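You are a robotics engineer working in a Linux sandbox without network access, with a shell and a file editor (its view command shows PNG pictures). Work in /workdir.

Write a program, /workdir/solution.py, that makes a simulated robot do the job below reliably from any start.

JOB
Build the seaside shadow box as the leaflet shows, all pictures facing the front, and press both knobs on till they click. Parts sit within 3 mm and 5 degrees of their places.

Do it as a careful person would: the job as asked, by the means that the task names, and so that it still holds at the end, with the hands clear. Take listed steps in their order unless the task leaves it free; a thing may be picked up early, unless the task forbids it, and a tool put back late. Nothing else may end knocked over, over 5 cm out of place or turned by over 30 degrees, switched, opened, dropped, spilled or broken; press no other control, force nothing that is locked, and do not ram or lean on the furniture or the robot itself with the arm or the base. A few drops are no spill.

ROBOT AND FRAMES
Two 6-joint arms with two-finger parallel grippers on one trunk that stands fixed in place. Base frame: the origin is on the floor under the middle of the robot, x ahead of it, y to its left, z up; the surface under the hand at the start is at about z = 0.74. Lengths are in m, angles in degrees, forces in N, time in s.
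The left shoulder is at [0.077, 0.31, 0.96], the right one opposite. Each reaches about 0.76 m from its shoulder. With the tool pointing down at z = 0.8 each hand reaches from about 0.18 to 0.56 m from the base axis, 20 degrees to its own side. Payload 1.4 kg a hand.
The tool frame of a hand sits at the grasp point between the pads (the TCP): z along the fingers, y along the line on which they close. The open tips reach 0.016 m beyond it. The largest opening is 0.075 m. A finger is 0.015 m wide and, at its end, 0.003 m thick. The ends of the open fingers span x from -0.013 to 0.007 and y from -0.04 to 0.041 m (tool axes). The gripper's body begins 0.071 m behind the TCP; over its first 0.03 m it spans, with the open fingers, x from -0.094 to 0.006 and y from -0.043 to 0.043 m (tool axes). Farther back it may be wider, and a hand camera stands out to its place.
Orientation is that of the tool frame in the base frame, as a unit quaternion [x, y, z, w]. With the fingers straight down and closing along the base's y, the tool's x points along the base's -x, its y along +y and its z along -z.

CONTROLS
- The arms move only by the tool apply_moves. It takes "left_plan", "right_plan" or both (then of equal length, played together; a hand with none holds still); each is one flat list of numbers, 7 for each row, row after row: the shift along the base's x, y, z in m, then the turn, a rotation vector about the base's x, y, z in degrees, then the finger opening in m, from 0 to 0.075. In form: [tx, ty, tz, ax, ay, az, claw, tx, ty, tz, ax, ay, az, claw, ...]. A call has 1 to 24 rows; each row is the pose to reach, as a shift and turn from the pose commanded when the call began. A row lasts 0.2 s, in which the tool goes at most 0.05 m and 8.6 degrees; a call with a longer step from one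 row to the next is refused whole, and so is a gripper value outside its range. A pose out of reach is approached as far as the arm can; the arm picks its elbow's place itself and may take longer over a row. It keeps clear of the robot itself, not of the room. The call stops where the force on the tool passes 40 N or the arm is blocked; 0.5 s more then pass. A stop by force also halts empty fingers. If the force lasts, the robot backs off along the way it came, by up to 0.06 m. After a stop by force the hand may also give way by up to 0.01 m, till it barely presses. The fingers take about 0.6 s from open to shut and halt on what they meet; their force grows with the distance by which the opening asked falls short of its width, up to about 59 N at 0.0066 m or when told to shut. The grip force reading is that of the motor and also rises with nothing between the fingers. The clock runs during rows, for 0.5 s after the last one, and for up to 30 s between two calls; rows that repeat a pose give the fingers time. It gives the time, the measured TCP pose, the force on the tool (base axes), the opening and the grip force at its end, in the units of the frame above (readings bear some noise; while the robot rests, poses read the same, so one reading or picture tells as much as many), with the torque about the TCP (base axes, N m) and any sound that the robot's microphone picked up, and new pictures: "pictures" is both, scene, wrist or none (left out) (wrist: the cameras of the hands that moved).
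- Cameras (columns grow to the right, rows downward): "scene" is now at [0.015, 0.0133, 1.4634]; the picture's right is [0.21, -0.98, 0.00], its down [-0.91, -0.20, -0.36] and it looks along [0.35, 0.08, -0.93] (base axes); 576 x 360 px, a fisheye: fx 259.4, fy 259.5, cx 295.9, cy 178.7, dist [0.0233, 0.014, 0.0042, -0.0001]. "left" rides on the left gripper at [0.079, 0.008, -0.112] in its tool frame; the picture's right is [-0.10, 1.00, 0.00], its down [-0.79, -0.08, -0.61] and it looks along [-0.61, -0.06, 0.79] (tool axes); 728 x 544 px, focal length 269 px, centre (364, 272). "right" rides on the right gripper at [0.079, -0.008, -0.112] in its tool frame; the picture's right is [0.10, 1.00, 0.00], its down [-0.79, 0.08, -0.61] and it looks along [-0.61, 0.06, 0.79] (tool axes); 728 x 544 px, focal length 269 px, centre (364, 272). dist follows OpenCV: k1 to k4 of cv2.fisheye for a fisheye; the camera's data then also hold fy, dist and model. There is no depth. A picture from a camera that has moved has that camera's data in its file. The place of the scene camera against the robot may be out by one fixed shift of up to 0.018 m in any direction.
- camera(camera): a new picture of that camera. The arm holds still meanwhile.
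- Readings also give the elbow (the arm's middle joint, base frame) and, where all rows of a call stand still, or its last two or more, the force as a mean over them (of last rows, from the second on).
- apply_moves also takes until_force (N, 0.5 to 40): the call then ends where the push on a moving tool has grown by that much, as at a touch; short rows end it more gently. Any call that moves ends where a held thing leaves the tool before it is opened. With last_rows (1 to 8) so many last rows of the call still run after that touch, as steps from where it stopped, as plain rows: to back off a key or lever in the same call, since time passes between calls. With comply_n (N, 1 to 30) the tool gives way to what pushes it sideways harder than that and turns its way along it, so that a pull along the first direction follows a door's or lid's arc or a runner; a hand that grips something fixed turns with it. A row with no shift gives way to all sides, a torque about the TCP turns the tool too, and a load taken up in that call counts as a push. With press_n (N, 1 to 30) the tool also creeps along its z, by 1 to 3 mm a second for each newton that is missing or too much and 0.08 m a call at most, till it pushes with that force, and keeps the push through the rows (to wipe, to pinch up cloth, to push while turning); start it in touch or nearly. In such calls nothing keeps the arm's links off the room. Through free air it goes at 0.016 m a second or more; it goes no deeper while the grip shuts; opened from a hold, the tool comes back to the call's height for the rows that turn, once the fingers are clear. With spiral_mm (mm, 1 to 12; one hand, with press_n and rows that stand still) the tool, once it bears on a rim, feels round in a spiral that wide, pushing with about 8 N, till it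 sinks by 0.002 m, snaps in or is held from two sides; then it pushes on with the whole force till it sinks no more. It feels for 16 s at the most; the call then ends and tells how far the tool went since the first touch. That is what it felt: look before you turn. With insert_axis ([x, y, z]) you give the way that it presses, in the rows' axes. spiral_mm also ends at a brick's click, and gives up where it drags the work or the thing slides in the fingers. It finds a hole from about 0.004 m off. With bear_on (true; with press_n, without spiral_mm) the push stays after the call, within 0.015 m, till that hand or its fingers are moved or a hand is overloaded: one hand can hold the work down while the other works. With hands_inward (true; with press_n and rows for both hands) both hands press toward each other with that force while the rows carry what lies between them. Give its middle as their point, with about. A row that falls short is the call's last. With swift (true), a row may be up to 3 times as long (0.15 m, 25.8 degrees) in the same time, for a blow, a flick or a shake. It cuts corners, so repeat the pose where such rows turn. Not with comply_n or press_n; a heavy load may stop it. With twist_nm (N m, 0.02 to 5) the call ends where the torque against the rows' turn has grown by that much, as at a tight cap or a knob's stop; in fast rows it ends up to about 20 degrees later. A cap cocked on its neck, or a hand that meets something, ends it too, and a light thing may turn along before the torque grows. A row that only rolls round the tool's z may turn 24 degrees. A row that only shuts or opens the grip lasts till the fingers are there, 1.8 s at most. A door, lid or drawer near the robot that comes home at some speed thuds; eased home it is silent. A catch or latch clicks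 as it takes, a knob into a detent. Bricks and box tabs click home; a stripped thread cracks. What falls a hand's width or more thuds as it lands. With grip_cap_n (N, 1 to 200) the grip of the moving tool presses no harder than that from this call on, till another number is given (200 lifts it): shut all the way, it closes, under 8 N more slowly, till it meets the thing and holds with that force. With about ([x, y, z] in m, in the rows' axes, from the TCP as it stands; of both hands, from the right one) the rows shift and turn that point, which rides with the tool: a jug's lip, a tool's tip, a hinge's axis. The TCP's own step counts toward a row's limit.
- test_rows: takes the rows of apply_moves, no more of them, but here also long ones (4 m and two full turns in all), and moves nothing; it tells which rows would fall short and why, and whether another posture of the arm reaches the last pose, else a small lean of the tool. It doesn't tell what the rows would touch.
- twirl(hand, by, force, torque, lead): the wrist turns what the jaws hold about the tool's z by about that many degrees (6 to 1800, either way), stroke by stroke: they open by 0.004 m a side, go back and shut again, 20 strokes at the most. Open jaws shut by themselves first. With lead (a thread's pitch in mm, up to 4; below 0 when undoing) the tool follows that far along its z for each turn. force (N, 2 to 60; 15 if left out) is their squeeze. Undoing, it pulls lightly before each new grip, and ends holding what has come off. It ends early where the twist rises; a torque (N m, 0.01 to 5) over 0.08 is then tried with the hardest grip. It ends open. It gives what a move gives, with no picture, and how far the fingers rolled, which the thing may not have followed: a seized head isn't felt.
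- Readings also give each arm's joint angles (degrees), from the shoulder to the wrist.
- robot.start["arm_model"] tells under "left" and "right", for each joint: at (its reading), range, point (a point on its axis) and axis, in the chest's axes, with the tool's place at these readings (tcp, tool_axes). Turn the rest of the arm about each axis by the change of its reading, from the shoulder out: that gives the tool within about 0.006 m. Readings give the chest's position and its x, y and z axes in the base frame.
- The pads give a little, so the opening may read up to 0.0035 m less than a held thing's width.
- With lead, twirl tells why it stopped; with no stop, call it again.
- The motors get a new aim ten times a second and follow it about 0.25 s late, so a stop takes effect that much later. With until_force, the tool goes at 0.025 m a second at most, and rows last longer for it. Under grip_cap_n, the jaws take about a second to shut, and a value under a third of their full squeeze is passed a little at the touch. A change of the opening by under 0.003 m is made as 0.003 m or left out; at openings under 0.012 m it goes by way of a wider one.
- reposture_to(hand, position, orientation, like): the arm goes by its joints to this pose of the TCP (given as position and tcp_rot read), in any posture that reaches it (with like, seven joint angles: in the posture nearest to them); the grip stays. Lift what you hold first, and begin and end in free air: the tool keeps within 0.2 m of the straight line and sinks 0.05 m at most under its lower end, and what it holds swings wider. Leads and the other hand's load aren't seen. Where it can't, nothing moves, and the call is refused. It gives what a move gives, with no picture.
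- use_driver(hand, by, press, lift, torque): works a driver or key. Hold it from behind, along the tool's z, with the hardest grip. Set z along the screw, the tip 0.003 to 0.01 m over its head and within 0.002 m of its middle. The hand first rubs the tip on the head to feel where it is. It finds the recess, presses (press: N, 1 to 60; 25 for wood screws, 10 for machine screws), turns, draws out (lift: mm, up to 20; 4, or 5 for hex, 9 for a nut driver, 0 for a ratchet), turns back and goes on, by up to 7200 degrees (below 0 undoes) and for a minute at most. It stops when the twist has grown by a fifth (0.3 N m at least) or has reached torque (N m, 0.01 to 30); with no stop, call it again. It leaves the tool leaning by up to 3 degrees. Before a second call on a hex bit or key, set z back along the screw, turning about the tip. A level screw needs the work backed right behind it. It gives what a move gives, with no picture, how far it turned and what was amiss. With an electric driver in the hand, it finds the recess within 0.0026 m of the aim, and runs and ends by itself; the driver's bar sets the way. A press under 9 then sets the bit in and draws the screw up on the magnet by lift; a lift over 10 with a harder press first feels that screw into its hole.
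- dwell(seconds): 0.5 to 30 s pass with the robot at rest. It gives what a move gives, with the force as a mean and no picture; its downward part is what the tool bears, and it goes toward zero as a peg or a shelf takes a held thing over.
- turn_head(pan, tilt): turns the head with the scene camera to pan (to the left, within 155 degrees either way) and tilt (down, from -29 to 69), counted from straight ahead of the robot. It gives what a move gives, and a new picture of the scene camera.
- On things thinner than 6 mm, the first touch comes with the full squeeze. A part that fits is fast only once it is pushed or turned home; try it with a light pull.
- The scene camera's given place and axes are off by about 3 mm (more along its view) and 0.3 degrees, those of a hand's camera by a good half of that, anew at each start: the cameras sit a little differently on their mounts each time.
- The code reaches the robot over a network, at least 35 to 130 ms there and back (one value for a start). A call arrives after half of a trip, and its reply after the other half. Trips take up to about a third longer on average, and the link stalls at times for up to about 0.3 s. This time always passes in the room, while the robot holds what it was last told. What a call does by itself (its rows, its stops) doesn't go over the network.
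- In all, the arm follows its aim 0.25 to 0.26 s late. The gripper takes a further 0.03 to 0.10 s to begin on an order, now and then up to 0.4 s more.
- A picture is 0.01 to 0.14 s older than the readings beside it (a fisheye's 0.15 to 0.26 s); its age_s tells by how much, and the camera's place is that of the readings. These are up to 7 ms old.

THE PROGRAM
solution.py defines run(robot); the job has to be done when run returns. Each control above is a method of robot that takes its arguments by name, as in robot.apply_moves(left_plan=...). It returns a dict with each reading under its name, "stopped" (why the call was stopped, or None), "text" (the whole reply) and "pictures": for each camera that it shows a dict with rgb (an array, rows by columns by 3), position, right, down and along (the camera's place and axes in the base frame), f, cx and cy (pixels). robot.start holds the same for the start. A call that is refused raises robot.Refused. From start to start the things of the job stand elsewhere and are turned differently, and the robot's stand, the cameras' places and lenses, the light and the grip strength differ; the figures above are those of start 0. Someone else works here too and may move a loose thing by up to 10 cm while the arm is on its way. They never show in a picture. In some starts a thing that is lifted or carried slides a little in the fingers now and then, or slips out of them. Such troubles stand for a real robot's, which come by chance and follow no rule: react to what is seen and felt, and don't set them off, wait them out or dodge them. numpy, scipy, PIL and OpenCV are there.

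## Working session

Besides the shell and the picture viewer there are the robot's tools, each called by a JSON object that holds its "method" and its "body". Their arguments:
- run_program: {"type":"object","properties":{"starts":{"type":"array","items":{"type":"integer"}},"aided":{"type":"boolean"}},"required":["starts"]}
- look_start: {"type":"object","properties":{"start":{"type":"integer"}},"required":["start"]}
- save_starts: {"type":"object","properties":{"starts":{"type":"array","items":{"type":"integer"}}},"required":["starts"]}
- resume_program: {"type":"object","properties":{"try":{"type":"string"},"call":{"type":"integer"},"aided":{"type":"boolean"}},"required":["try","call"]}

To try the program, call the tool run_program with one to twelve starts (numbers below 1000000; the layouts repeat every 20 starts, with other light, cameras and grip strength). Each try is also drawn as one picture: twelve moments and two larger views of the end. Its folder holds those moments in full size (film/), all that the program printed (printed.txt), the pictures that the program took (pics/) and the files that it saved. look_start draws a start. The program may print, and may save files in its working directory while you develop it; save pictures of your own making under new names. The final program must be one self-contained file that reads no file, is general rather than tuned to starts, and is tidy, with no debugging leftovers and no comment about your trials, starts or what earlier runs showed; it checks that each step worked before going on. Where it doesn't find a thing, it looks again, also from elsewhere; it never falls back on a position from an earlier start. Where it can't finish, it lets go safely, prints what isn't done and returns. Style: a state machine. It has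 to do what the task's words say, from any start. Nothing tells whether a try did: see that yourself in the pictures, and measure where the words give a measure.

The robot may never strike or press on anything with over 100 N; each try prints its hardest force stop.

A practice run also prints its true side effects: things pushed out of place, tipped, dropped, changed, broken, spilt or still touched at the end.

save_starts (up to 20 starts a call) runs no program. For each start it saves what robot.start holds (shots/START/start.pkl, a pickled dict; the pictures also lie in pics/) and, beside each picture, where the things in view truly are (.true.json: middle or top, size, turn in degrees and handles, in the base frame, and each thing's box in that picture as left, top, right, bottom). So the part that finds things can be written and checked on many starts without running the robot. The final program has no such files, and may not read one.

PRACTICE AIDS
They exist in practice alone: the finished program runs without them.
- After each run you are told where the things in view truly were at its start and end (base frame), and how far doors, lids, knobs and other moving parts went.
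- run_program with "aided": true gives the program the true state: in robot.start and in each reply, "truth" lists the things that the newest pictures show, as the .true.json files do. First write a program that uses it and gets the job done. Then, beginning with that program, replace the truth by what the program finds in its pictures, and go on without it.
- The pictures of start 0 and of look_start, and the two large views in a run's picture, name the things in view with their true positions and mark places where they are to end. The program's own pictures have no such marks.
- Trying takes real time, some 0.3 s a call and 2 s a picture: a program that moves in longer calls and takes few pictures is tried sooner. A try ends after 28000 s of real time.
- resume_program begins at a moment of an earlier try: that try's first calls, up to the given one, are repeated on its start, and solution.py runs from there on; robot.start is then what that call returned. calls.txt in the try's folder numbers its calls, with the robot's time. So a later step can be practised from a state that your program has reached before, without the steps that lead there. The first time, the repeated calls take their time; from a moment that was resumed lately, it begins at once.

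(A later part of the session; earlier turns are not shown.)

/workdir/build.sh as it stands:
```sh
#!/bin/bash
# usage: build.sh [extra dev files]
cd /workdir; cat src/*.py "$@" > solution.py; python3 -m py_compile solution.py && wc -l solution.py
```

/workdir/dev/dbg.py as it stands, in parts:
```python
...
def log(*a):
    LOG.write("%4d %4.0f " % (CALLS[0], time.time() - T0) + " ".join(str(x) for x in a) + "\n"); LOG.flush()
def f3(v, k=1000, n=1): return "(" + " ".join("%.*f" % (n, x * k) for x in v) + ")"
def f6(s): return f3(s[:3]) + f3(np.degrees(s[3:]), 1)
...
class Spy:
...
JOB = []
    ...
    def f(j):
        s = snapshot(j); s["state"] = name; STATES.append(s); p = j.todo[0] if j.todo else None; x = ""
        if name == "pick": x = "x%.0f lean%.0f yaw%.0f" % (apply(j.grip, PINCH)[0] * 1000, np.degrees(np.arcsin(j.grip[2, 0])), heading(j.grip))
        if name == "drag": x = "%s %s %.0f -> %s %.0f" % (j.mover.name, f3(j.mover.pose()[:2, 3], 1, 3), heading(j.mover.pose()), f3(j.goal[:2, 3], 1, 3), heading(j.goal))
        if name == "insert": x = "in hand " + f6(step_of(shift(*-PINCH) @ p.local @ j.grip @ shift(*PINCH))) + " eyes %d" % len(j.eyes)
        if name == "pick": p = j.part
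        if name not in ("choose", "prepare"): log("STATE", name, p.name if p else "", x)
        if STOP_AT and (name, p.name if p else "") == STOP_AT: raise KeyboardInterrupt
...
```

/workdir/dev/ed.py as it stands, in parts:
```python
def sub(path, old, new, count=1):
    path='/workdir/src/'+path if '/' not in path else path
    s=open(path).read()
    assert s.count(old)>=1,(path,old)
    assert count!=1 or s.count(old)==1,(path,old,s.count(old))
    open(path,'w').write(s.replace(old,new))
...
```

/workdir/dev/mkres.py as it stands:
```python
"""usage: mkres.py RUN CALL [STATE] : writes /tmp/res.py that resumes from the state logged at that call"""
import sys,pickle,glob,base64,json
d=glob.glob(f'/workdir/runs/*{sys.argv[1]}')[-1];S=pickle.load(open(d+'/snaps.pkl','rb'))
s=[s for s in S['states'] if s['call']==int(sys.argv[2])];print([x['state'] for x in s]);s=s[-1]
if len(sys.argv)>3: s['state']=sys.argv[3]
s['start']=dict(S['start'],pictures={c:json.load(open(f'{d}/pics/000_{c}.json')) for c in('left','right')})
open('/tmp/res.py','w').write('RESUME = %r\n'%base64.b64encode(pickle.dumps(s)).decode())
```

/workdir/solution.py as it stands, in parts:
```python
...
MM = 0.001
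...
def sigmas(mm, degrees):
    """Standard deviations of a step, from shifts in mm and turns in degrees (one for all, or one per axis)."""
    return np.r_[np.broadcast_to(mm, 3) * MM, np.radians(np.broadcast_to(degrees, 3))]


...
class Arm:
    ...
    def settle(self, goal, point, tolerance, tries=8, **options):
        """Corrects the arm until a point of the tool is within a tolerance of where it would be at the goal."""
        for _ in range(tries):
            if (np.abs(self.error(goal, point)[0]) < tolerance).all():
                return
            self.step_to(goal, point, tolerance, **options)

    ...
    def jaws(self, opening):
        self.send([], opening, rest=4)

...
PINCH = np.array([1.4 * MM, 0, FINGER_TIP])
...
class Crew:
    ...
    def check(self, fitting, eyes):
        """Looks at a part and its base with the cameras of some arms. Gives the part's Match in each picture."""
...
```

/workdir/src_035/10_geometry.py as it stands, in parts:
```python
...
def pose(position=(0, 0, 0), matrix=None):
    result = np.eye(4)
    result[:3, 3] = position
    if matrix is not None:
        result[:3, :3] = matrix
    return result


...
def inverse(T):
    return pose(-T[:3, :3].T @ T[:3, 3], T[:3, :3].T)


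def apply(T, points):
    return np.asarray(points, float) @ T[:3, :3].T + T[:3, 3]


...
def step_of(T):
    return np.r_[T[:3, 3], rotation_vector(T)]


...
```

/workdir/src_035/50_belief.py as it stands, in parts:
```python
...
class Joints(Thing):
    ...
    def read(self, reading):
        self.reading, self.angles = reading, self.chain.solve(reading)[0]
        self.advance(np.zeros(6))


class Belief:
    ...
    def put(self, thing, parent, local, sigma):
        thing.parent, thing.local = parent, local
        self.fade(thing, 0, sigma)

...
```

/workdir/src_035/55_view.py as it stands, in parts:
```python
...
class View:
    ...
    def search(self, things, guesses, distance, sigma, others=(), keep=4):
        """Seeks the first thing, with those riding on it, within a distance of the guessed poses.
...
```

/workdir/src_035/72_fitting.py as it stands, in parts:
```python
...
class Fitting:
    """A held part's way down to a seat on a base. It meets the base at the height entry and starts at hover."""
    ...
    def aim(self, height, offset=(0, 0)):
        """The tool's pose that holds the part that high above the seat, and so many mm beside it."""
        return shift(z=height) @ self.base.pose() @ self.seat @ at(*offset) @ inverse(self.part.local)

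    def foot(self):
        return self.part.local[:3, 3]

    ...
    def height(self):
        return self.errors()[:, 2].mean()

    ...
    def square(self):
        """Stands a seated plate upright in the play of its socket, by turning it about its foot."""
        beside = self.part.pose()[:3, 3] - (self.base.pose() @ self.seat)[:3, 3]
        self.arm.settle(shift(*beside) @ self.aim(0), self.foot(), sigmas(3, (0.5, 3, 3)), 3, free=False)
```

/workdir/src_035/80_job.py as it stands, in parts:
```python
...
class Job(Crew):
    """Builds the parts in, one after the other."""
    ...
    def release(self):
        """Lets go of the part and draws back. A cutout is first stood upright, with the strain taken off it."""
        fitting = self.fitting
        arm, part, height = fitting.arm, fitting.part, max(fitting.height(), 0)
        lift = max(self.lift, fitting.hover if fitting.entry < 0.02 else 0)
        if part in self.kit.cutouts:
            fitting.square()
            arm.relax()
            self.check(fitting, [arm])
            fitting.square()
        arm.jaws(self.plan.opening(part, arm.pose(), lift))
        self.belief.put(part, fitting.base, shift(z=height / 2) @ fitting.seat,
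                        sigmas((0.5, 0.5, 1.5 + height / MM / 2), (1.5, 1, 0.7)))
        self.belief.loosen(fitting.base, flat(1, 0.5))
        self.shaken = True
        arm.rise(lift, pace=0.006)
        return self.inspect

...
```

```bash
cd /workdir; ls runs | tail -70 | tr '\n' ' '; echo; cat > dev/wl.py <<'EOF'
"""lean history of the wheel and others per run"""
import sys,re,glob
for d in sorted(glob.glob('/workdir/runs/0[23]*')):
    if d.split('/')[-1][:3] < sys.argv[1]: continue
    try: L=open(d+'/log.txt').read().split('\n')
    except: continue
    name=sys.argv[2] if len(sys.argv)>2 else 'big wheel'
    out=[];state='';last=None;pre=None;jaw=None
    for l in L:
        m=re.search(r'STATE (\w+) ?(.*)',l)
        if m:
            if state=='inspect' and last is not None: out.append('[%s j%s ->%s]'%(pre,jaw,last)); last=None
            state=m.group(1);who=m.group(2)
            if state=='drag' and 'box' in who and out: out.append('drag')
            continue
        if state=='release' and 'spot '+name in l: pre=re.search(r'=> \((\S+) (\S+) (\S+)\)\((\S+) (\S+) (\S+)\)',l); pre=pre and 'y%s z%s l%s w%s'%(pre.group(2),pre.group(3),pre.group(4),pre.group(6))
        if state=='release' and 'jaws' in l: jaw=re.search(r'\((\S+) (\S+) (\S+)\)',l).group(2)
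        if state=='inspect' and 'spot '+name in l:
            m=re.search(r'=> \(.*\)\((\S+) ',l); last=m and m.group(1)
        if state=='review' and 'lean '+name in l: out.append('R'+re.search(r'\)\((\S+) ',l).group(1))
    if out: print(d.split('/')[-1],' '.join(out))
EOF
python3 dev/wl.py 026
```

```text
019_start6 020_start6 021_start15 021_start4 021_start6 021_start9 022_start10 022_start4 022_start8 022_start9 023_start9 024_start11 024_start12 024_start13 024_start14 024_start16 024_start17 024_start18 024_start9 025_start13 026_start19 026_start21 026_start29 026_start31 026_start33 026_start36 026_start37 026_start38 027_start40 027_start42 027_start43 027_start44 027_start45 027_start46 027_start47 027_start49 027_start50 027_start55 027_start58 027_start59 028_start50 029_start50 030_start50 031_start50 032_start50 033_start41 033_start43 033_start44 033_start47 033_start48 033_start49 033_start51 033_start52 033_start53 033_start54 033_start56 033_start57 034_start57 035_start51 035_start53 035_start57 035_start60 035_start62 035_start65 035_start66 035_start70 035_start74 035_start75 035_start78 035_start79 
026_start19 [None j0.0 ->-0.1] R-0.0 R-0.2 drag
026_start21 [None j-0.1 ->-1.8] R-1.7 [None j-0.2 ->2.0] [None j0.1 ->0.1] R-0.6
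026_start29 [None j0.0 ->0.1] R0.2 R0.2
026_start31 [None j0.0 ->0.0] R0.0 R-0.0
026_start33 [None j-0.1 ->-0.1] R0.0 R0.1
026_start36 [None j-0.0 ->-0.3] R0.2 R-0.1
026_start37 [None j0.3 ->-1.8] [None j0.1 ->0.0] [None j1.5 ->0.9] R-0.4
026_start38 [None j0.4 ->0.1] R-0.1 R-0.2
027_start40 [None j0.8 ->0.0] R-0.2 R-0.4
027_start42 [None j0.2 ->0.3] R-0.1 R-0.2
027_start43 [None j0.2 ->0.3] R0.0 R-0.2
027_start44 [None j0.7 ->-0.0] R-0.0 R-0.2 R-0.6
027_start45 [None j-0.1 ->-0.8] R-0.7 R-0.0
027_start46 [None j0.5 ->-2.4] [None j-0.1 ->0.2] R-0.0 R-0.2
027_start47 [None j0.1 ->1.7] R1.7 R1.8 [None j0.9 ->2.3] [None j0.0 ->-2.6] [None j-0.0 ->1.9] R3.6 drag
027_start49 [None j-1.0 ->1.9] R1.6 [None j0.9 ->2.0] R1.8
027_start50 [None j0.2 ->4.7] [None j0.9 ->-0.0] R-0.1 R-0.4
027_start55 [None j1.9 ->1.7] R1.8 R2.3 [None j0.4 ->0.0] R-0.2 R-0.2
027_start58 [None j-0.2 ->-2.0] R-1.9 R4.2 [None j0.4 ->-0.1] R-0.1
027_start59 [None j-0.1 ->-1.8] R-1.8 [None j-0.0 ->-4.6] [None j1.2 ->-2.5] [None j0.2 ->0.1] R-0.1
033_start41 [y0.4 z-0.2 l0.1 w0.3 j-0.1 ->0.1] R0.2 R-0.1
033_start43 [y0.1 z-0.1 l0.2 w0.3 j-0.1 ->2.0] [y0.7 z-0.1 l0.4 w-0.1 j-0.3 ->0.2] R0.1 R-0.3
033_start44 [y0.1 z-0.2 l-0.3 w-0.0 j1.0 ->-2.6] [y0.5 z0.2 l-0.0 w0.1 j1.7 ->-2.2] [y0.0 z1.2 l0.3 w-0.0 j1.3 ->0.3] R0.3 R0.1
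033_start47 [y-0.4 z-0.9 l0.2 w-0.0 j-1.6 ->3.9] [y-0.2 z-0.5 l-0.3 w0.1 j-1.7 ->0.1] R-0.1 R-0.1
033_start48 [y0.4 z0.4 l-0.0 w0.7 j0.4 ->0.0] R0.0 R-0.0
033_start49 [y-0.3 z0.4 l0.1 w-0.0 j-1.0 ->0.1] R0.1 R0.1
033_start51 [y-0.0 z-0.5 l-0.5 w0.0 j0.4 ->-4.9] [y0.4 z4.4 l-0.4 w0.0 j-1.1 ->1.8] [y0.1 z-0.1 l-0.0 w0.1 j0.7 ->0.2] R0.3 R0.0
033_start52 [y0.2 z1.4 l-0.2 w0.1 j0.2 ->0.3] R0.4 R-0.0
033_start53 [y-0.1 z0.6 l0.2 w-0.1 j0.5 ->4.8] [y0.6 z1.6 l0.1 w-0.2 j-1.2 ->0.3] R-0.0 R-0.1
033_start54 [y-0.2 z-0.7 l-0.3 w-0.1 j1.0 ->-0.0] R-0.2 R-0.1
033_start56 [y0.4 z1.5 l-0.1 w-0.1 j0.5 ->-0.2] R0.2 R-0.1
033_start57 [y-0.0 z0.2 l-0.2 w0.2 j0.8 ->-4.2] [y0.1 z1.5 l0.2 w-0.3 j0.8 ->2.5] [y0.1 z0.5 l-0.0 w0.0 j0.3 ->-2.2] [y-0.1 z0.6 l0.2 w-0.1 j0.1 ->0.2] R0.1 R-0.0
035_start51 [y-0.1 z0.6 l-0.3 w-0.0 j-0.3 ->-5.0] R-4.8 R4.7
035_start53 [y0.3 z-0.4 l0.2 w-0.0 j0.0 ->0.0] R0.0 R0.1
035_start57 [y-0.0 z0.5 l-0.2 w0.2 j-0.3 ->-0.8] R-0.9 R-0.1
035_start60 [y-0.8 z1.5 l-0.0 w0.0 j-0.7 ->-4.7] [y-0.0 z0.3 l-0.2 w-0.1 j0.1 ->0.0] R-0.3 R-0.4
035_start62 [y0.2 z0.4 l0.2 w0.1 j0.1 ->4.7] [y-0.5 z-0.1 l-0.3 w0.0 j0.0 ->0.2] R-0.0 R-0.3
035_start65 [y-0.3 z-0.1 l-0.2 w0.2 j-1.4 ->-2.8] [y-0.2 z0.1 l0.3 w-0.2 j-0.1 ->1.2] [y0.3 z0.5 l0.3 w0.3 j-0.0 ->2.1] [y-0.0 z1.9 l-0.1 w-0.0 j-1.0 ->2.0] [y0.2 z0.4 l0.2 w-0.3 j0.9 ->-4.9] R-4.7 R4.6
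035_start66 [y0.5 z-0.3 l0.2 w0.3 j-0.1 ->-2.1] [y0.3 z1.8 l-0.4 w0.2 j-0.2 ->-4.2] [y0.5 z1.6 l-0.5 w0.2 j0.0 ->0.2] R0.4 R-0.4
035_start70 [y0.2 z1.6 l0.4 w0.2 j-0.5 ->0.1] R0.1 R-0.2
035_start74 [y0.3 z-0.1 l0.4 w-0.2 j0.3 ->3.9] [y0.1 z2.0 l-0.0 w-0.3 j0.2 ->0.3] R-0.2 R-0.2
035_start75 [y-0.2 z-0.2 l0.1 w0.2 j0.2 ->3.8] [y-0.2 z0.0 l-0.1 w0.1 j0.3 ->-0.1] R-0.1 R-0.2
035_start78 [y0.5 z-0.0 l0.3 w0.1 j0.0 ->1.0] R1.2 [y0.8 z0.4 l-0.1 w-0.1 j0.1 ->-1.4] [y0.4 z1.3 l-0.2 w0.2 j-0.1 ->0.4] R0.3 R-0.6
035_start79 [y0.0 z0.7 l-0.1 w0.0 j-0.0 ->-0.1] R0.2 R0.0
```

```bash
cd /workdir; cat > /tmp/e.py <<'EOF'
exec(open('/workdir/dev/ed.py').read())
sub('src/80_job.py','''            self.check(fitting, [arm])
            fitting.square()
        arm.jaws(''','''            self.check(fitting, [arm])
            fitting.square()
            fitting.cage()
        arm.jaws(''')
sub('src/72_fitting.py','''self.foot(), sigmas(3, (0.5, 3, 3)), 3, free=False)
''','''self.foot(), sigmas(3, (0.5, 3, 3)), 3, free=False)

    def cage(self):
        """Eases the grip on a standing plate, so that it comes to rest between the fingers instead of tipping over."""
        self.arm.jaws(self.part.thickness + 2.5 * MM)
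        self.arm.settle(self.aim(max(self.height(), 0)), PINCH, sigmas((3, 0.5, 3), 1.5), 3)
        self.arm.jaws(self.arm.opening)
''')
EOF
cat dev/ed.py; python3 /tmp/e.py; python3 dev/mkres.py 035_start65 261; cat >> /tmp/res.py <<'EOF'
Job.MOST_PINCHES = 14
def _lean(self, most=0):
    w = self.kit.cutouts[-1]; w.crowns = w.grips if len(self.pinched) % 2 else w.__dict__.setdefault("c0", w.crowns)
    return [w]
Job.leaning = _lean
STOP_AT = ("review", "left side panel")
EOF
./build.sh dev/dbg.py /tmp/res.py; tail -3 solution.py | cut -c1-100
```

```text
def sub(path, old, new, count=1):
    path='/workdir/src/'+path if '/' not in path else path
    s=open(path).read()
    assert s.count(old)>=1,(path,old)
    assert count!=1 or s.count(old)==1,(path,old,s.count(old))
    open(path,'w').write(s.replace(old,new))
def between(path, a, b, new):
    path='/workdir/src/'+path if '/' not in path else path
    s=open(path).read();assert s.count(a)==1,(a,s.count(a));i=s.index(a);j=s.index(b,i) if b else len(s)
    open(path,'w').write(s[:i]+new+s[j:])
['release']
2880 solution.py
    return [w]
Job.leaning = _lean
STOP_AT = ("review", "left side panel")
```

{"method": "resume_program", "body": {"try": "035_start65", "call": 261, "aided": true}}

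```text
start 65: the program ran to its end; ended at 896 s after 241 calls; force stops 0; side effects: none; picture: runs/036_start65/film.png
truly, at the start (base frame, m): shadow box frame middle [0.423, -0.071, 0.8], turned 174.0 degrees; surf cutout middle [0.278, 0.316, 0.76], turned -91.0 degrees; beach hut cutout middle [0.277, 0.169, 0.77], turned -91.0 degrees; boat cutout middle [0.332, 0.168, 0.778], turned -91.0 degrees; wave cutout middle [0.333, 0.315, 0.765], turned -91.0 degrees; pier cutout middle [0.394, 0.328, 0.778], turned -91.0 degrees; lighthouse cutout middle [0.392, 0.158, 0.791], turned -91.0 degrees; big wheel cutout middle [0.393, 0.238, 0.791], turned -91.0 degrees; striped side panel middle [0.468, 0.318, 0.792], turned -91.0 degrees; striped side panel middle [0.467, 0.186, 0.792], turned -91.0 degrees; sky panel middle [0.501, -0.283, 0.792], turned -84.0 degrees; clear pane middle [0.447, -0.288, 0.792], turned -84.0 degrees; top frame middle [0.251, -0.322, 0.763], turned 96.0 degrees; corner knob middle [0.305, -0.455, 0.756], turned -33.0 degrees; corner knob middle [0.38, -0.431, 0.756], turned -84.0 degrees; cutout board middle [0.383, 0.253, 0.75], turned -91.0 degrees
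truly, at the end (base frame, m): shadow box frame middle [0.339, -0.03, 0.8], turned -142.0 degrees; surf cutout middle [0.317, -0.002, 0.766], turned -142.0 degrees; beach hut cutout middle [0.357, 0.005, 0.776], turned -141.0 degrees; boat cutout middle [0.299, -0.041, 0.784], turned -142.0 degrees; wave cutout middle [0.34, -0.031, 0.771], turned -142.0 degrees; pier cutout middle [0.376, -0.025, 0.784], turned -141.0 degrees; lighthouse cutout middle [0.314, -0.076, 0.797], turned -142.0 degrees; big wheel cutout middle [0.358, -0.062, 0.797], turned -142.0 degrees; striped side panel middle [0.468, 0.318, 0.792], turned -91.0 degrees; striped side panel middle [0.467, 0.186, 0.792], turned -91.0 degrees; sky panel middle [0.501, -0.283, 0.792], turned -84.0 degrees; clear pane middle [0.447, -0.288, 0.792], turned -84.0 degrees; top frame middle [0.251, -0.322, 0.763], turned 96.0 degrees; panel board middle [0.39, -0.324, 0.75], turned -84.0 degrees; cutout board middle [0.383, 0.253, 0.75], turned -91.0 degrees; shadow box leaflet middle [0.7, 0.009, 0.873], turned -83.0 degrees
left: 7 real 1126 s
```

```bash
cd /workdir; python3 dev/wl.py 036; grep -A12 "STATE release" runs/036_start65/log.txt | grep -v look | cut -c1-150 | head -60
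```

```text
036_start65 [y-0.3 z-0.3 l-0.3 w0.1 j0.2 ->2.4] [y0.4 z0.2 l0.2 w0.2 j-0.0 ->0.0] [y0.0 z0.7 l-0.0 w0.0 j0.1 ->0.3] [y0.0 z0.7 l-0.2 w0.2 j-0.0 ->0.1] [y-0.0 z0.3 l-0.0 w-0.0 j0.0 ->0.3] [y0.1 z0.3 l0.2 w0.5 j-0.0 ->-2.7] [y-0.2 z0.2 l0.1 w0.1 j0.0 ->0.1] [y0.1 z0.1 l-0.2 w0.5 j0.0 ->0.1] [y0.0 z-0.2 l-0.2 w0.7 j-0.4 ->-0.0] [y0.2 z0.2 l-0.2 w0.6 j-1.3 ->-4.9] [y-0.1 z2.0 l0.4 w-0.1 j0.0 ->0.1] [y0.2 z0.2 l0.2 w0.2 j-0.0 ->-4.0] [y-0.0 z2.5 l0.0 w0.0 j-0.0 ->0.2] [y0.1 z0.3 l-0.3 w0.4 j0.3 ->0.2] [y0.1 z0.2 l-0.0 w0.1 j-0.1 ->0.3]
 261  675 STATE release big wheel 
 261  675   settle 0 (0.0 0.0 0.0)(-0.1 0.7 -0.2) -> (0.0 0.0 0.0)(-0.1 0.7 -0.2)
 262  677    relax (-0.4 -0.5 -0.3)(-0.3 0.6 0.1) F(-0.1 1.6 -0.1) T(-0.02 -0.02 0.02)
 263  679     spot big wheel 174:0.98 d0.6 (0.0 -0.1 -0.0)(-0.1 -0.1 -0.0) err(-3 2 -1) y-0.9 t1/0 => (-0.3 -0.3 -0.3)(-0.3 0.5 0.1)
 263  679   settle 0 (0.0 0.0 0.0)(-0.3 0.5 -0.1) -> (0.0 0.0 0.0)(-0.3 0.5 -0.1)
 264  681   jaws 6.1 (0.0 -1.6 0.4)(0.5 0.1 0.0) F(1.5 -1.4 -0.1) T(0.00 -0.03 0.02)
 267  683   settle 3 (0.3 1.7 0.6)(0.2 0.5 -0.1) -> (0.2 1.0 -0.7)(0.5 -0.2 -0.4)
 268  685   jaws 6.1 (0.1 0.1 -0.1)(-0.0 0.0 -0.0) F(2.4 -2.5 -0.4) T(0.03 0.04 0.00)
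 269  687   jaws 28.2 (-0.0 0.2 -0.0)(0.0 0.0 -0.0) F(3.0 -2.8 -0.3) T(0.03 0.00 0.02)
 270  691   glide (-0.2 -0.8 1.7)(-0.2 -0.0 -0.0) w28.2 F(-4.2 4.5 -1.7) T(-0.03 -0.03 0.00)
 270  691 STATE inspect big wheel 
--
 281  712 STATE release big wheel 
 282  715    down (0.5 -0.9 0.1)(-0.0 -0.5 0.2) F(-2.2 2.2 -1.0) T(-0.02 -0.02 0.00)
 282  715   settle 1 (0.0 0.0 0.0)(2.6 -0.2 -0.0) -> (0.0 -1.3 0.1)(-0.0 -0.5 -0.2)
 283  717    relax (0.4 0.2 0.4)(0.3 -0.4 0.2) F(2.0 -1.4 1.1) T(0.05 -0.01 -0.03)
 284  719     spot big wheel 163:0.97 d0.7 (0.1 -0.1 0.0)(-0.1 -0.1 0.0) err(-3 2 -0) y0.2 t1/0 => (0.6 0.4 0.2)(0.2 -0.6 0.2)
 284  719   settle 0 (0.0 0.0 0.0)(0.2 -0.6 -0.2) -> (0.0 0.0 0.0)(0.2 -0.6 -0.2)
 285  721   jaws 6.1 (0.2 0.1 -0.0)(-0.1 0.2 -0.0) F(-0.3 -0.4 0.3) T(-0.02 0.01 0.02)
 285  721   settle 0 (0.0 0.1 0.0)(0.1 -0.8 -0.2) -> (0.0 0.1 0.0)(0.1 -0.8 -0.2)
 286  722   jaws 6.1 (0.0 0.0 0.0)(0.0 0.0 -0.0) F(0.1 -0.1 0.1) T(0.02 -0.02 0.01)
 287  723   jaws 28.0 (0.3 -0.0 0.4)(-0.1 -0.3 0.1) F(-0.1 0.4 0.2) T(-0.01 0.00 -0.06)
 288  725   glide (-0.9 -1.3 3.4)(-0.4 -0.0 -0.2) w28.0 F(-2.4 2.5 -0.5) T(-0.01 -0.01 -0.01)
 288  725 STATE inspect big wheel 
--
 299  749 STATE release big wheel 
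 299  749   settle 0 (0.0 0.0 0.0)(0.0 -0.4 -0.1) -> (0.0 0.0 0.0)(0.0 -0.4 -0.1)
 300  751    relax (0.7 0.0 0.6)(0.0 -0.4 0.1) F(-2.2 1.8 0.6) T(-0.08 -0.01 0.00)
 301  754     spot big wheel 162:0.97 d0.6 (0.0 -0.1 0.0)(-0.1 -0.0 -0.0) err(-3 2 -1) y0.0 t0/0 => (0.7 0.0 0.7)(-0.0 -0.4 0.0)
 301  754   settle 0 (0.0 0.0 0.0)(-0.0 -0.4 -0.0) -> (0.0 0.0 0.0)(-0.0 -0.4 -0.0)
 302  756   jaws 6.1 (0.2 0.1 -0.1)(-0.0 0.0 -0.0) F(-1.4 1.6 -0.7) T(-0.04 -0.03 -0.02)
 302  756   settle 0 (0.4 -0.1 0.0)(-0.0 -0.4 -0.0) -> (0.4 -0.1 0.0)(-0.0 -0.4 -0.0)
 303  757   jaws 6.1 (0.0 0.0 0.0)(-0.0 -0.0 -0.0) F(-1.6 1.6 -0.4) T(-0.03 0.00 0.01)
 304  759   jaws 28.2 (0.1 0.1 -0.1)(0.0 0.0 0.1) F(-1.5 1.7 -0.4) T(-0.04 -0.04 -0.01)
 305  761   glide (-0.6 0.2 1.9)(-0.1 -0.0 -0.0) w28.2 F(1.0 0.2 -1.6) T(-0.02 -0.03 0.00)
 305  761 STATE inspect big wheel 
--
 316  777 STATE release big wheel 
 316  777   settle 0 (0.0 0.0 0.0)(-0.2 -0.4 -0.2) -> (0.0 0.0 0.0)(-0.2 -0.4 -0.2)
 317  780    relax (0.6 0.1 0.7)(-0.2 -0.4 0.2) F(0.3 0.7 -0.6) T(-0.02 0.00 -0.02)
 318  782     spot big wheel 174:0.98 d0.6 (0.1 -0.0 -0.0)(-0.0 -0.0 0.0) err(-3 2 0) y-0.8 t0/0 => (0.7 0.0 0.7)(-0.2 -0.5 0.2)
 318  782   settle 0 (0.0 0.0 0.0)(-0.2 -0.5 -0.2) -> (0.0 0.0 0.0)(-0.2 -0.5 -0.2)
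 319  784   jaws 5.8 (0.0 0.0 0.0)(0.0 -0.0 0.0) F(-0.1 0.2 -0.3) T(-0.03 0.00 0.01)
 319  784   settle 0 (0.1 0.2 0.0)(-0.2 -0.5 -0.2) -> (0.1 0.2 0.0)(-0.2 -0.5 -0.2)
 320  785   jaws 5.8 (0.1 -0.1 0.0)(-0.0 0.0 0.0) F(-0.4 0.3 -0.2) T(0.03 -0.01 -0.03)
 321  786   jaws 27.8 (0.0 -0.0 -0.1)(0.0 0.0 0.0) F(-0.2 0.5 -0.2) T(0.03 -0.01 0.02)
 322  788   glide (-0.2 -0.9 0.7)(-0.1 0.0 0.0) w27.8 F(0.1 0.1 -1.2) T(0.00 -0.03 -0.01)
 322  788 STATE inspect big wheel 
--
 331  804 STATE release big wheel 
 331  805   settle 0 (0.0 0.0 0.0)(-0.0 -0.4 0.0) -> (0.0 0.0 0.0)(-0.0 -0.4 0.0)
 332  806    relax (0.6 -0.1 0.3)(-0.0 -0.4 -0.0) F(-0.3 0.8 -0.6) T(0.00 0.02 0.01)
 333  808     spot big wheel 166:0.99 d0.7 (0.1 -0.0 0.0)(-0.0 -0.0 -0.0) err(-3 1 -0) y-0.0 t0/0 => (0.7 -0.0 0.3)(-0.0 -0.4 -0.0)
 333  808   settle 0 (0.0 0.0 0.0)(-0.0 -0.4 0.0) -> (0.0 0.0 0.0)(-0.0 -0.4 0.0)
 334  810   jaws 6.1 (-0.3 0.0 -0.0)(0.0 0.0 -0.0) F(-1.7 1.4 -0.3) T(0.02 0.01 0.03)
 334  810   settle 0 (-0.0 -0.0 0.0)(-0.0 -0.4 0.0) -> (-0.0 -0.0 0.0)(-0.0 -0.4 0.0)
 335  811   jaws 6.1 (-0.0 -0.1 0.0)(0.0 0.0 -0.0) F(-1.2 1.1 -0.5) T(-0.02 -0.02 -0.01)
 336  813   jaws 28.2 (0.2 0.0 -0.1)(-0.0 0.0 -0.0) F(0.1 -0.1 0.1) T(0.01 -0.04 -0.02)
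 337  816   glide (-0.5 -0.6 1.5)(-0.3 -0.2 -0.0) w28.2 F(0.4 -0.1 -0.8) T(-0.04 -0.04 -0.04)
 337  816 STATE inspect big wheel 
```

```bash
cd /workdir; grep "jaws\|settle\|STATE release\|STATE inspect\|spot" runs/036_start65/log.txt | awk '/STATE release/{p=1;n++} p{if(n==6||n==10||n==12||n==7||n==9)print} /STATE inspect/{p=0}' | cut -c1-150; cat src/15_chain.py | head -5; sed -n '/^FINGER/,/^def hand_probes/p' src/40_parts.py
```

```text
 346  833 STATE release big wheel 
 346  833   settle 0 (0.0 0.0 0.0)(0.3 -0.4 -0.5) -> (0.0 0.0 0.0)(0.3 -0.4 -0.5)
 348  837     spot big wheel 174:0.96 d0.6 (0.0 -0.1 -0.0)(-0.0 -0.0 0.0) err(-3 2 -0) y-0.5 t0/0 => (0.4 0.1 0.3)(0.2 -0.4 0.5)
 348  837   settle 0 (0.0 0.0 0.0)(0.2 -0.4 -0.5) -> (0.0 0.0 0.0)(0.2 -0.4 -0.5)
 349  840   jaws 5.8 (0.1 -0.1 -0.1)(-0.0 0.0 -0.0) F(-0.1 -0.0 0.3) T(0.00 0.01 -0.04)
 349  840   settle 0 (-0.0 -0.1 0.0)(0.2 -0.4 -0.5) -> (-0.0 -0.1 0.0)(0.2 -0.4 -0.5)
 350  841   jaws 5.8 (0.0 0.0 0.0)(-0.0 0.0 -0.0) F(0.2 -0.0 -0.1) T(0.03 0.00 -0.01)
 351  843   jaws 27.8 (0.1 -0.0 0.0)(-0.0 0.0 -0.0) F(0.1 -0.1 -0.0) T(0.00 -0.01 0.03)
 352  845 STATE inspect big wheel 
 361  864 STATE release big wheel 
 362  867   settle 1 (0.0 0.0 0.0)(-3.0 -0.3 -0.1) -> (-0.1 0.3 -0.1)(0.2 0.1 -0.1)
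 364  871     spot big wheel 184:0.99 d0.6 (0.0 0.1 -0.0)(0.1 -0.0 -0.0) err(-2 2 -0) y0.1 t0/0 => (0.7 -0.2 0.2)(0.1 -0.0 0.1)
 364  871   settle 0 (0.0 0.0 0.0)(0.1 -0.0 -0.1) -> (0.0 0.0 0.0)(0.1 -0.0 -0.1)
 365  873   jaws 6.1 (-0.1 -0.1 0.0)(0.0 0.0 -0.0) F(0.1 -0.0 -0.2) T(0.03 0.02 -0.03)
 365  873   settle 0 (0.6 -0.2 0.0)(0.1 -0.0 -0.1) -> (0.6 -0.2 0.0)(0.1 -0.0 -0.1)
 366  874   jaws 6.1 (0.0 0.0 0.0)(-0.0 0.0 -0.0) F(-0.1 0.5 0.1) T(0.01 0.00 -0.01)
 367  876   jaws 28.2 (-0.1 0.0 -0.0)(0.0 0.0 -0.0) F(0.1 -0.0 0.1) T(0.05 0.04 0.00)
 368  878 STATE inspect big wheel 
 395  924 STATE release big wheel 
 395  924   settle 0 (0.0 0.0 0.0)(-0.2 -0.2 -0.6) -> (0.0 0.0 0.0)(-0.2 -0.2 -0.6)
 397  929     spot big wheel 164:0.99 d0.6 (0.0 0.0 -0.0)(0.0 0.0 0.0) err(-2 1 -0) y-0.4 t0/0 => (0.7 0.0 -0.2)(-0.2 -0.2 0.7)
 397  929   settle 0 (0.0 0.0 0.0)(-0.2 -0.2 -0.7) -> (0.0 0.0 0.0)(-0.2 -0.2 -0.7)
 398  931   jaws 6.1 (0.1 0.1 -0.1)(-0.0 0.1 -0.0) F(1.0 -1.1 0.3) T(0.06 0.02 -0.01)
 398  931   settle 0 (0.6 0.2 0.1)(-0.2 -0.3 -0.7) -> (0.6 0.2 0.1)(-0.2 -0.3 -0.7)
 399  932   jaws 6.1 (0.0 0.0 0.0)(-0.0 -0.0 -0.0) F(1.2 -1.2 0.1) T(0.04 0.04 -0.01)
 400  933   jaws 28.2 (-0.1 -0.4 -1.7)(-0.1 0.1 -0.0) F(-1.1 0.9 0.1) T(-0.02 0.00 0.00)
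 401  935 STATE inspect big wheel 
 411  952 STATE release big wheel 
 411  952   settle 0 (0.0 0.0 0.0)(-0.2 -0.6 -0.6) -> (0.0 0.0 0.0)(-0.2 -0.6 -0.6)
 413  957     spot big wheel 177:0.97 d0.6 (0.0 -0.1 0.0)(-0.1 -0.0 0.0) err(-2 1 -0) y-0.4 t1/0 => (0.9 0.2 0.2)(-0.2 -0.6 0.6)
 413  957   settle 0 (0.0 0.0 0.0)(-0.2 -0.6 -0.6) -> (0.0 0.0 0.0)(-0.2 -0.6 -0.6)
 414  959   jaws 5.8 (0.3 0.3 -0.0)(0.0 0.0 0.1) F(-1.9 2.0 -0.5) T(-0.02 -0.02 0.03)
 414  959   settle 0 (0.3 0.0 0.0)(-0.2 -0.6 -0.5) -> (0.3 0.0 0.0)(-0.2 -0.6 -0.5)
 415  960   jaws 5.8 (-0.1 -0.1 -0.1)(0.0 0.0 0.0) F(-1.8 1.8 -0.5) T(-0.02 -0.04 0.01)
 416  961   jaws 27.8 (-0.2 -1.3 -1.4)(0.3 -0.0 -0.1) F(-2.1 2.4 -0.4) T(-0.05 -0.04 0.01)
 417  964 STATE inspect big wheel 
 444 1016 STATE release big wheel 
 444 1016   settle 0 (0.0 0.0 0.0)(0.2 -0.2 -0.2) -> (0.0 0.0 0.0)(0.2 -0.2 -0.2)
 446 1020     spot big wheel 171:0.95 d0.6 (0.1 -0.0 0.1)(-0.0 -0.0 0.0) err(-2 2 -1) y0.2 t0/0 => (0.4 0.2 0.2)(0.2 -0.2 0.2)
 446 1020   settle 0 (0.0 0.0 0.0)(0.2 -0.2 -0.2) -> (0.0 0.0 0.0)(0.2 -0.2 -0.2)
 447 1022   jaws 5.8 (0.0 0.3 -0.0)(0.0 0.0 -0.0) F(-0.5 0.3 -0.2) T(0.00 -0.03 -0.01)
 447 1022   settle 0 (0.2 -0.3 0.0)(0.2 -0.2 -0.2) -> (0.2 -0.3 0.0)(0.2 -0.2 -0.2)
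 448 1024   jaws 5.8 (-0.1 -0.1 -0.0)(0.0 0.0 -0.0) F(-0.3 0.6 -0.2) T(0.01 -0.02 0.01)
 449 1025   jaws 27.8 (0.0 -0.0 -0.1)(0.0 0.0 -0.0) F(-0.6 0.5 -0.3) T(-0.01 -0.02 0.00)
 450 1027 STATE inspect big wheel 
# ---------------------------------------------------------------------------
# Arm kinematics
# ---------------------------------------------------------------------------
JOINTS = [0, 1, 3, 4, 5, 6]

FINGER_TIP = 16 * MM
# Up the finger: height, far edge, thickness.
FINGER_PROFILE = np.array([(15.7, -3.8, 2.8), (9.2, -12, 3.9), (-0.8, -21.6, 5.5), (-12.8, -31.5, 7.9),
                           (-25.8, -44.5, 13.3), (-34, -55, 16.6), (-41, -67, 19.5), (-46.5, -80, 21.7),
                           (-50.5, -94, 23.4), (-61, -94, 26)])
MIRROR = pose(matrix=np.diag([1.0, -1.0, 1.0]))
DOWN = pose(matrix=np.diag([-1.0, 1.0, -1.0]))


def finger_rings(heights):
    rings = []
    for z in heights:
        far, thick = (np.interp(-z, -FINGER_PROFILE[:, 0], FINGER_PROFILE[:, k]) for k in (1, 2))
        inner = (15.7 - z) * 0.038
        rings.append([(far, inner, z), (6.6, inner, z), (6.6, thick, z), (far, 0.2 * inner + 0.8 * thick, z)])
    return np.array(rings)


def finger_mesh():
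    mesh, rings = Mesh(), finger_rings(FINGER_PROFILE[:, 0])
    for lower, upper in zip(rings, rings[1:]):
        mesh.loft(lower, upper, (50, 50, 52))
    mesh.shades = [1.0] * len(mesh.shades)
    return mesh


FINGER = finger_mesh()
CARRIAGE = Mesh().block((-94, 8), (-28, 29), (-72, -53), CHARCOAL)
PALM = (Mesh().block((-94, 7), (-50, 50), (-100, -62), CHARCOAL).drum(-44, 0, (-200, -100), (34, 34), CHARCOAL)
        .block((69, 89), (-16, 16), (-140, -124), CHARCOAL))


def hand_items(T, width):
    jaws = T @ shift(y=width / 2), T @ MIRROR @ shift(y=width / 2)
    return [(mesh, jaw) for mesh in (FINGER, CARRIAGE) for jaw in jaws] + [(PALM, T)]


def finger_probes():
    """Points on a finger's outer face, and closely along its far edge, which overhangs what is pinched."""
    rings = finger_rings(np.arange(15.7, -62, -7.0))
    edge = finger_rings(np.interp(np.linspace(0, 8, 21), range(10), FINGER_PROFILE[:, 0]))
    return np.vstack([rings[:, 2] + share * (rings[:, 3] - rings[:, 2]) for share in (0, 0.33, 0.67)]
                     + [edge[:, 0], edge[:, 3], (edge[:, 0] + edge[:, 3])[10:] / 2])


FINGER_PROBES = finger_probes()


def hand_probes(width):
```

```bash
cd /workdir; python3 dev/mkres.py 035_start65 261; cat >> /tmp/res.py <<'EOF'
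Job.MOST_PINCHES = 14
def _lean(self, most=0):
    return [self.kit.cutouts[-1]]
Job.leaning = _lean
def _peek(f, tag):
    j = JOB[0]
    j.belief.put(f.part, f.base, f.seat, sigmas((0.5, 0.3, 0.5), (1.5, 0.5, 0.7)))
    j.check(f, [f.arm])
    log("PEEK", tag, f6(step_of(inverse(f.seat) @ f.part.local)), "tip", f3(apply(inverse(f.part.pose()) @ f.arm.pose(), PINCH)), "tip/seat", f3(apply(inverse(f.base.pose() @ f.seat) @ f.arm.pose(), PINCH)), "w%.1f" % (f.arm.width * 1000))
def _cage(f):
    f.arm.jaws(f.part.thickness + 2.5 * MM)
    f.arm.settle(f.aim(max(f.height(), 0)), PINCH, sigmas((3, 0.5, 3), 1.5), 3)
    _peek(f, "cage1"); _peek(f, "cage2")
    f.arm.jaws(0.028)
    _peek(f, "open")
Fitting.cage = _cage
STOP_AT = ("review", "left side panel")
EOF
./build.sh dev/dbg.py /tmp/res.py
```

```text
['release']
2891 solution.py
```

{"method": "resume_program", "body": {"try": "035_start65", "call": 261, "aided": true}}

```text
start 65: the program ran to its end; ended at 901 s after 258 calls; force stops 0; side effects: none; picture: runs/037_start65/film.png
truly, at the start (base frame, m): shadow box frame middle [0.423, -0.071, 0.8], turned 174.0 degrees; surf cutout middle [0.278, 0.316, 0.76], turned -91.0 degrees; beach hut cutout middle [0.277, 0.169, 0.77], turned -91.0 degrees; boat cutout middle [0.332, 0.168, 0.778], turned -91.0 degrees; wave cutout middle [0.333, 0.315, 0.765], turned -91.0 degrees; pier cutout middle [0.394, 0.328, 0.778], turned -91.0 degrees; lighthouse cutout middle [0.392, 0.158, 0.791], turned -91.0 degrees; big wheel cutout middle [0.393, 0.238, 0.791], turned -91.0 degrees; striped side panel middle [0.468, 0.318, 0.792], turned -91.0 degrees; striped side panel middle [0.467, 0.186, 0.792], turned -91.0 degrees; sky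 panel middle [0.501, -0.283, 0.792], turned -84.0 degrees; clear pane middle [0.447, -0.288, 0.792], turned -84.0 degrees; top frame middle [0.251, -0.322, 0.763], turned 96.0 degrees; corner knob middle [0.305, -0.455, 0.756], turned -33.0 degrees; corner knob middle [0.38, -0.431, 0.756], turned -84.0 degrees; cutout board middle [0.383, 0.253, 0.75], turned -91.0 degrees
truly, at the end (base frame, m): shadow box frame middle [0.339, -0.03, 0.8], turned -142.0 degrees; surf cutout middle [0.317, -0.002, 0.766], turned -142.0 degrees; beach hut cutout middle [0.357, 0.005, 0.776], turned -141.0 degrees; boat cutout middle [0.299, -0.041, 0.784], turned -142.0 degrees; wave cutout middle [0.34, -0.031, 0.771], turned -142.0 degrees; pier cutout middle [0.376, -0.025, 0.784], turned -141.0 degrees; lighthouse cutout middle [0.314, -0.076, 0.797], turned -142.0 degrees; big wheel cutout middle [0.361, -0.064, 0.797], turned -142.0 degrees; striped side panel middle [0.468, 0.318, 0.792], turned -91.0 degrees; striped side panel middle [0.467, 0.186, 0.792], turned -91.0 degrees; sky panel middle [0.501, -0.283, 0.792], turned -84.0 degrees; clear pane middle [0.447, -0.288, 0.792], turned -84.0 degrees; top frame middle [0.251, -0.322, 0.763], turned 96.0 degrees; panel board middle [0.39, -0.324, 0.75], turned -84.0 degrees; cutout board middle [0.383, 0.253, 0.75], turned -91.0 degrees; shadow box leaflet middle [0.7, 0.009, 0.873], turned -83.0 degrees
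left: 7 real 517 s
```

```bash
cd /workdir; grep "PEEK\|STATE inspect" -A3 runs/037_start65/log.txt | grep "PEEK\|STATE inspect\|=> " | awk '/STATE inspect/{p=1;next} /PEEK/{print;p=0;next} p{print "      final", $(NF-2), $(NF-1), $NF;p=0}' | cut -c11-150
```

```text
PEEK cage1 (0.2 0.0 -0.1)(0.1 -0.1 0.1) tip (-0.9 -0.8 58.7) tip/seat (-0.8 -0.8 58.7) w6.1
PEEK cage2 (0.1 0.0 -0.1)(0.1 -0.1 0.2) tip (-0.8 -0.8 58.8) tip/seat (-0.8 -0.8 58.7) w6.1
PEEK open (0.0 0.1 -0.0)(3.2 -0.0 0.1) tip (-1.0 2.5 58.8) tip/seat (-0.9 -0.7 58.8) w28.2
l 0.2)(2.3 1.2 0.1)
PEEK cage1 (0.0 0.0 0.0)(1.8 -0.1 0.2) tip (-0.2 -0.6 71.7) tip/seat (-0.3 -2.8 71.6) w5.8
PEEK cage2 (0.0 -0.0 -0.0)(1.7 -0.2 0.3) tip (-0.2 -0.5 71.7) tip/seat (-0.4 -2.7 71.6) w5.8
PEEK open (-0.0 0.0 0.1)(1.8 -0.1 0.2) tip (-0.2 0.2 72.2) tip/seat (-0.3 -2.1 72.3) w27.8
l 0.3)(1.6 -0.0 0.3)
PEEK cage1 (0.1 0.0 -0.0)(0.1 -0.1 0.2) tip (-0.8 -0.7 74.3) tip/seat (-0.8 -0.8 74.3) w5.8
PEEK cage2 (0.1 0.1 -0.0)(0.0 -0.2 0.1) tip (-0.8 -0.7 74.3) tip/seat (-0.9 -0.7 74.3) w5.8
PEEK open (0.1 0.0 0.0)(0.1 -0.0 0.1) tip (-0.8 -0.5 74.3) tip/seat (-0.8 -0.6 74.4) w27.8
l -0.2)(0.0 -0.4 0.0)
PEEK cage1 (0.1 0.1 -0.0)(0.2 -0.0 0.3) tip (0.0 0.3 72.6) tip/seat (0.0 0.1 72.6) w5.8
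PEEK cage2 (0.1 0.1 -0.0)(0.3 -0.0 0.3) tip (-0.0 0.5 72.7) tip/seat (0.1 0.2 72.7) w5.8
PEEK open (0.1 -0.0 0.0)(0.1 -0.1 0.5) tip (0.1 0.3 72.6) tip/seat (0.1 0.2 72.7) w27.8
l -0.3)(0.1 -0.4 0.4)
PEEK cage1 (0.0 0.0 0.0)(0.3 -0.1 0.5) tip (0.3 0.6 75.3) tip/seat (0.1 0.2 75.3) w5.8
PEEK cage2 (-0.0 0.0 -0.0)(0.5 -0.1 0.5) tip (0.3 0.8 75.3) tip/seat (0.1 0.3 75.3) w5.8
PEEK open (0.1 0.0 0.0)(0.1 -0.1 0.5) tip (0.3 0.6 75.4) tip/seat (0.3 0.5 75.4) w27.8
l -0.2)(0.2 -0.4 0.6)
PEEK cage1 (0.1 0.0 -0.0)(0.4 -0.1 0.2) tip (-0.1 0.9 73.1) tip/seat (-0.1 0.4 73.0) w5.8
PEEK cage2 (0.1 0.0 -0.0)(0.1 -0.1 0.3) tip (-0.2 0.5 73.1) tip/seat (-0.2 0.4 73.1) w5.8
PEEK open (0.0 0.0 0.0)(2.6 -0.0 0.1) tip (-0.2 3.8 73.0) tip/seat (-0.2 0.5 73.1) w27.8
l 0.0)(2.9 -0.0 0.1)
PEEK cage1 (0.0 0.0 -0.0)(0.1 -0.1 -0.0) tip (-0.7 0.2 72.6) tip/seat (-0.9 0.0 72.6) w5.8
PEEK cage2 (-0.0 0.0 -0.0)(0.2 -0.1 0.0) tip (-0.7 0.2 72.7) tip/seat (-0.9 0.0 72.6) w5.8
PEEK open (0.0 -0.0 0.0)(0.1 -0.2 0.1) tip (-0.6 0.3 72.7) tip/seat (-0.8 0.1 72.7) w27.8
l -0.0)(0.1 -0.4 0.2)
PEEK cage1 (-0.1 -0.0 0.0)(-0.1 -0.1 0.4) tip (-0.3 -0.0 73.4) tip/seat (-0.4 0.2 73.4) w5.8
PEEK cage2 (0.0 0.0 0.0)(0.3 -0.1 0.3) tip (-0.2 0.5 73.4) tip/seat (-0.4 0.2 73.4) w5.8
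PEEK open (-0.1 0.0 0.1)(-0.2 -0.1 0.3) tip (-0.3 0.2 73.7) tip/seat (-0.5 0.4 73.7) w27.8
l -0.2)(-0.0 -0.4 0.2)
PEEK cage1 (0.1 0.0 -0.0)(-0.1 -0.1 0.1) tip (0.8 -0.6 76.0) tip/seat (0.7 -0.4 76.0) w5.8
PEEK cage2 (0.1 0.0 -0.0)(-0.1 -0.1 0.1) tip (0.8 -0.5 76.1) tip/seat (0.7 -0.4 76.1) w5.8
PEEK open (0.2 0.0 -0.0)(-0.1 0.0 0.1) tip (0.7 -0.7 75.0) tip/seat (0.9 -0.5 74.9) w27.8
l -0.3)(-0.0 -0.5 0.1)
PEEK cage1 (0.2 0.0 0.0)(0.2 0.1 0.0) tip (-0.2 0.5 73.6) tip/seat (0.1 0.2 73.6) w5.8
PEEK cage2 (0.2 0.1 -0.0)(0.5 0.0 0.0) tip (-0.1 0.9 73.6) tip/seat (0.1 0.3 73.6) w5.8
PEEK open (0.0 0.1 0.0)(2.8 0.0 0.1) tip (0.0 3.9 73.6) tip/seat (0.0 0.3 73.7) w27.8
l 0.4)(2.3 0.2 0.6)
PEEK cage1 (0.0 0.0 0.0)(0.3 -0.1 -0.0) tip (-0.5 0.5 72.3) tip/seat (-0.7 0.3 72.3) w5.8
PEEK cage2 (-0.0 0.0 -0.0)(0.1 -0.1 0.0) tip (-0.5 0.4 72.3) tip/seat (-0.7 0.3 72.3) w5.8
PEEK open (0.1 -0.0 0.0)(0.0 -0.1 -0.0) tip (-0.4 0.5 72.5) tip/seat (-0.5 0.4 72.6) w27.8
l -0.3)(0.1 -0.4 -0.0)
PEEK cage1 (0.1 0.0 -0.0)(-0.1 -0.2 0.3) tip (0.3 0.2 75.2) tip/seat (0.1 0.3 75.2) w5.8
PEEK cage2 (-0.0 0.1 -0.0)(0.4 -0.2 0.0) tip (0.3 0.8 75.2) tip/seat (0.1 0.4 75.2) w5.8
PEEK open (-0.0 0.0 0.0)(0.1 -0.2 0.2) tip (0.1 0.7 75.3) tip/seat (-0.1 0.5 75.3) w27.8
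l 0.2)(0.3 -0.2 0.2)
PEEK cage1 (-0.0 0.0 -0.0)(0.2 -0.1 0.1) tip (0.8 0.1 71.9) tip/seat (0.6 -0.1 71.8) w6.1
PEEK cage2 (-0.0 0.0 -0.0)(0.2 -0.2 0.1) tip (0.8 0.1 71.8) tip/seat (0.6 -0.1 71.8) w6.1
PEEK open (-0.0 -0.1 0.0)(-4.9 0.0 -0.0) tip (0.6 -6.1 71.5) tip/seat (0.6 -0.0 71.8) w28.0
l 0.0)(-4.9 -0.0 0.0)
```

```bash
cd /workdir; for n in lighthouse pier boat "beach huts" wave surf; do echo "== $n"; python3 dev/wl.py 026 "$n" | grep -v "^03[67]" | sed -E 's/\[[^]]*->([-0-9.]+)\]/\1/g' | awk '{big=0; for(i=2;i<=NF;i++){v=$i; sub("R","",v); if(v+0>1.2||v+0<-1.2)big=1}; n++; if(big)print} END{print n" runs"}'; done
```

```text
== lighthouse
027_start43 2.8 0.0 R-0.0 R0.2
035_start53 4.2 -2.5 0.3 R0.1 R0.1
035_start62 2.4 -0.4 R-0.2 R-0.1
035_start66 2.1 0.6 R0.2 R0.0
035_start78 -2.2 0.2 R0.4 R0.3 R0.0
44 runs
== pier
035_start51 -3.4 3.7 -0.1 R0.1 R0.3
44 runs
== boat
026_start19 -2.8 -0.3 R0.0 R-0.3 drag
027_start55 2.8 -0.2 R0.1 R-0.5 R0.0 R-0.2
027_start59 2.3 R0.3 R-0.2
033_start53 2.9 0.2 R-0.0 R-0.5
033_start56 2.7 -0.3 R0.1 R-0.2
033_start57 -2.1 -0.4 R-0.2 R-0.1
035_start78 3.1 0.7 R0.0 R-0.2 R0.5
44 runs
== beach huts
026_start21 4.3 0.2 R0.0 R0.0
026_start38 1.8 R-0.1 R0.1
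027_start46 1.4 R0.0 R-0.3
027_start47 0.7 R5.0 -0.1 R-0.1 R-0.4 drag
027_start55 3.0 R5.0 0.6 R-0.0 R-0.7 R-0.4
035_start60 1.0 R-1.3 R-0.5
44 runs
== wave
026_start21 0.2 R1.4 R-0.1
027_start47 2.6 R4.4 R4.5 R0.4 drag
033_start52 1.8 R-0.4 R0.5
44 runs
== surf
026_start19 -3.4 R0.6 R-0.3 drag
026_start29 -1.7 R0.1 R-0.5
026_start33 -0.5 R-2.9 R0.0
027_start43 0.2 R-0.1 R-2.7
027_start55 0.4 R0.2 R0.3 R2.4 R-0.2
027_start59 0.1 R-0.0 R-1.6
033_start41 0.0 R-2.6 R-0.3
035_start74 1.5 R0.4 R-0.5
035_start79 -1.3 R0.2 R-0.9
44 runs
```

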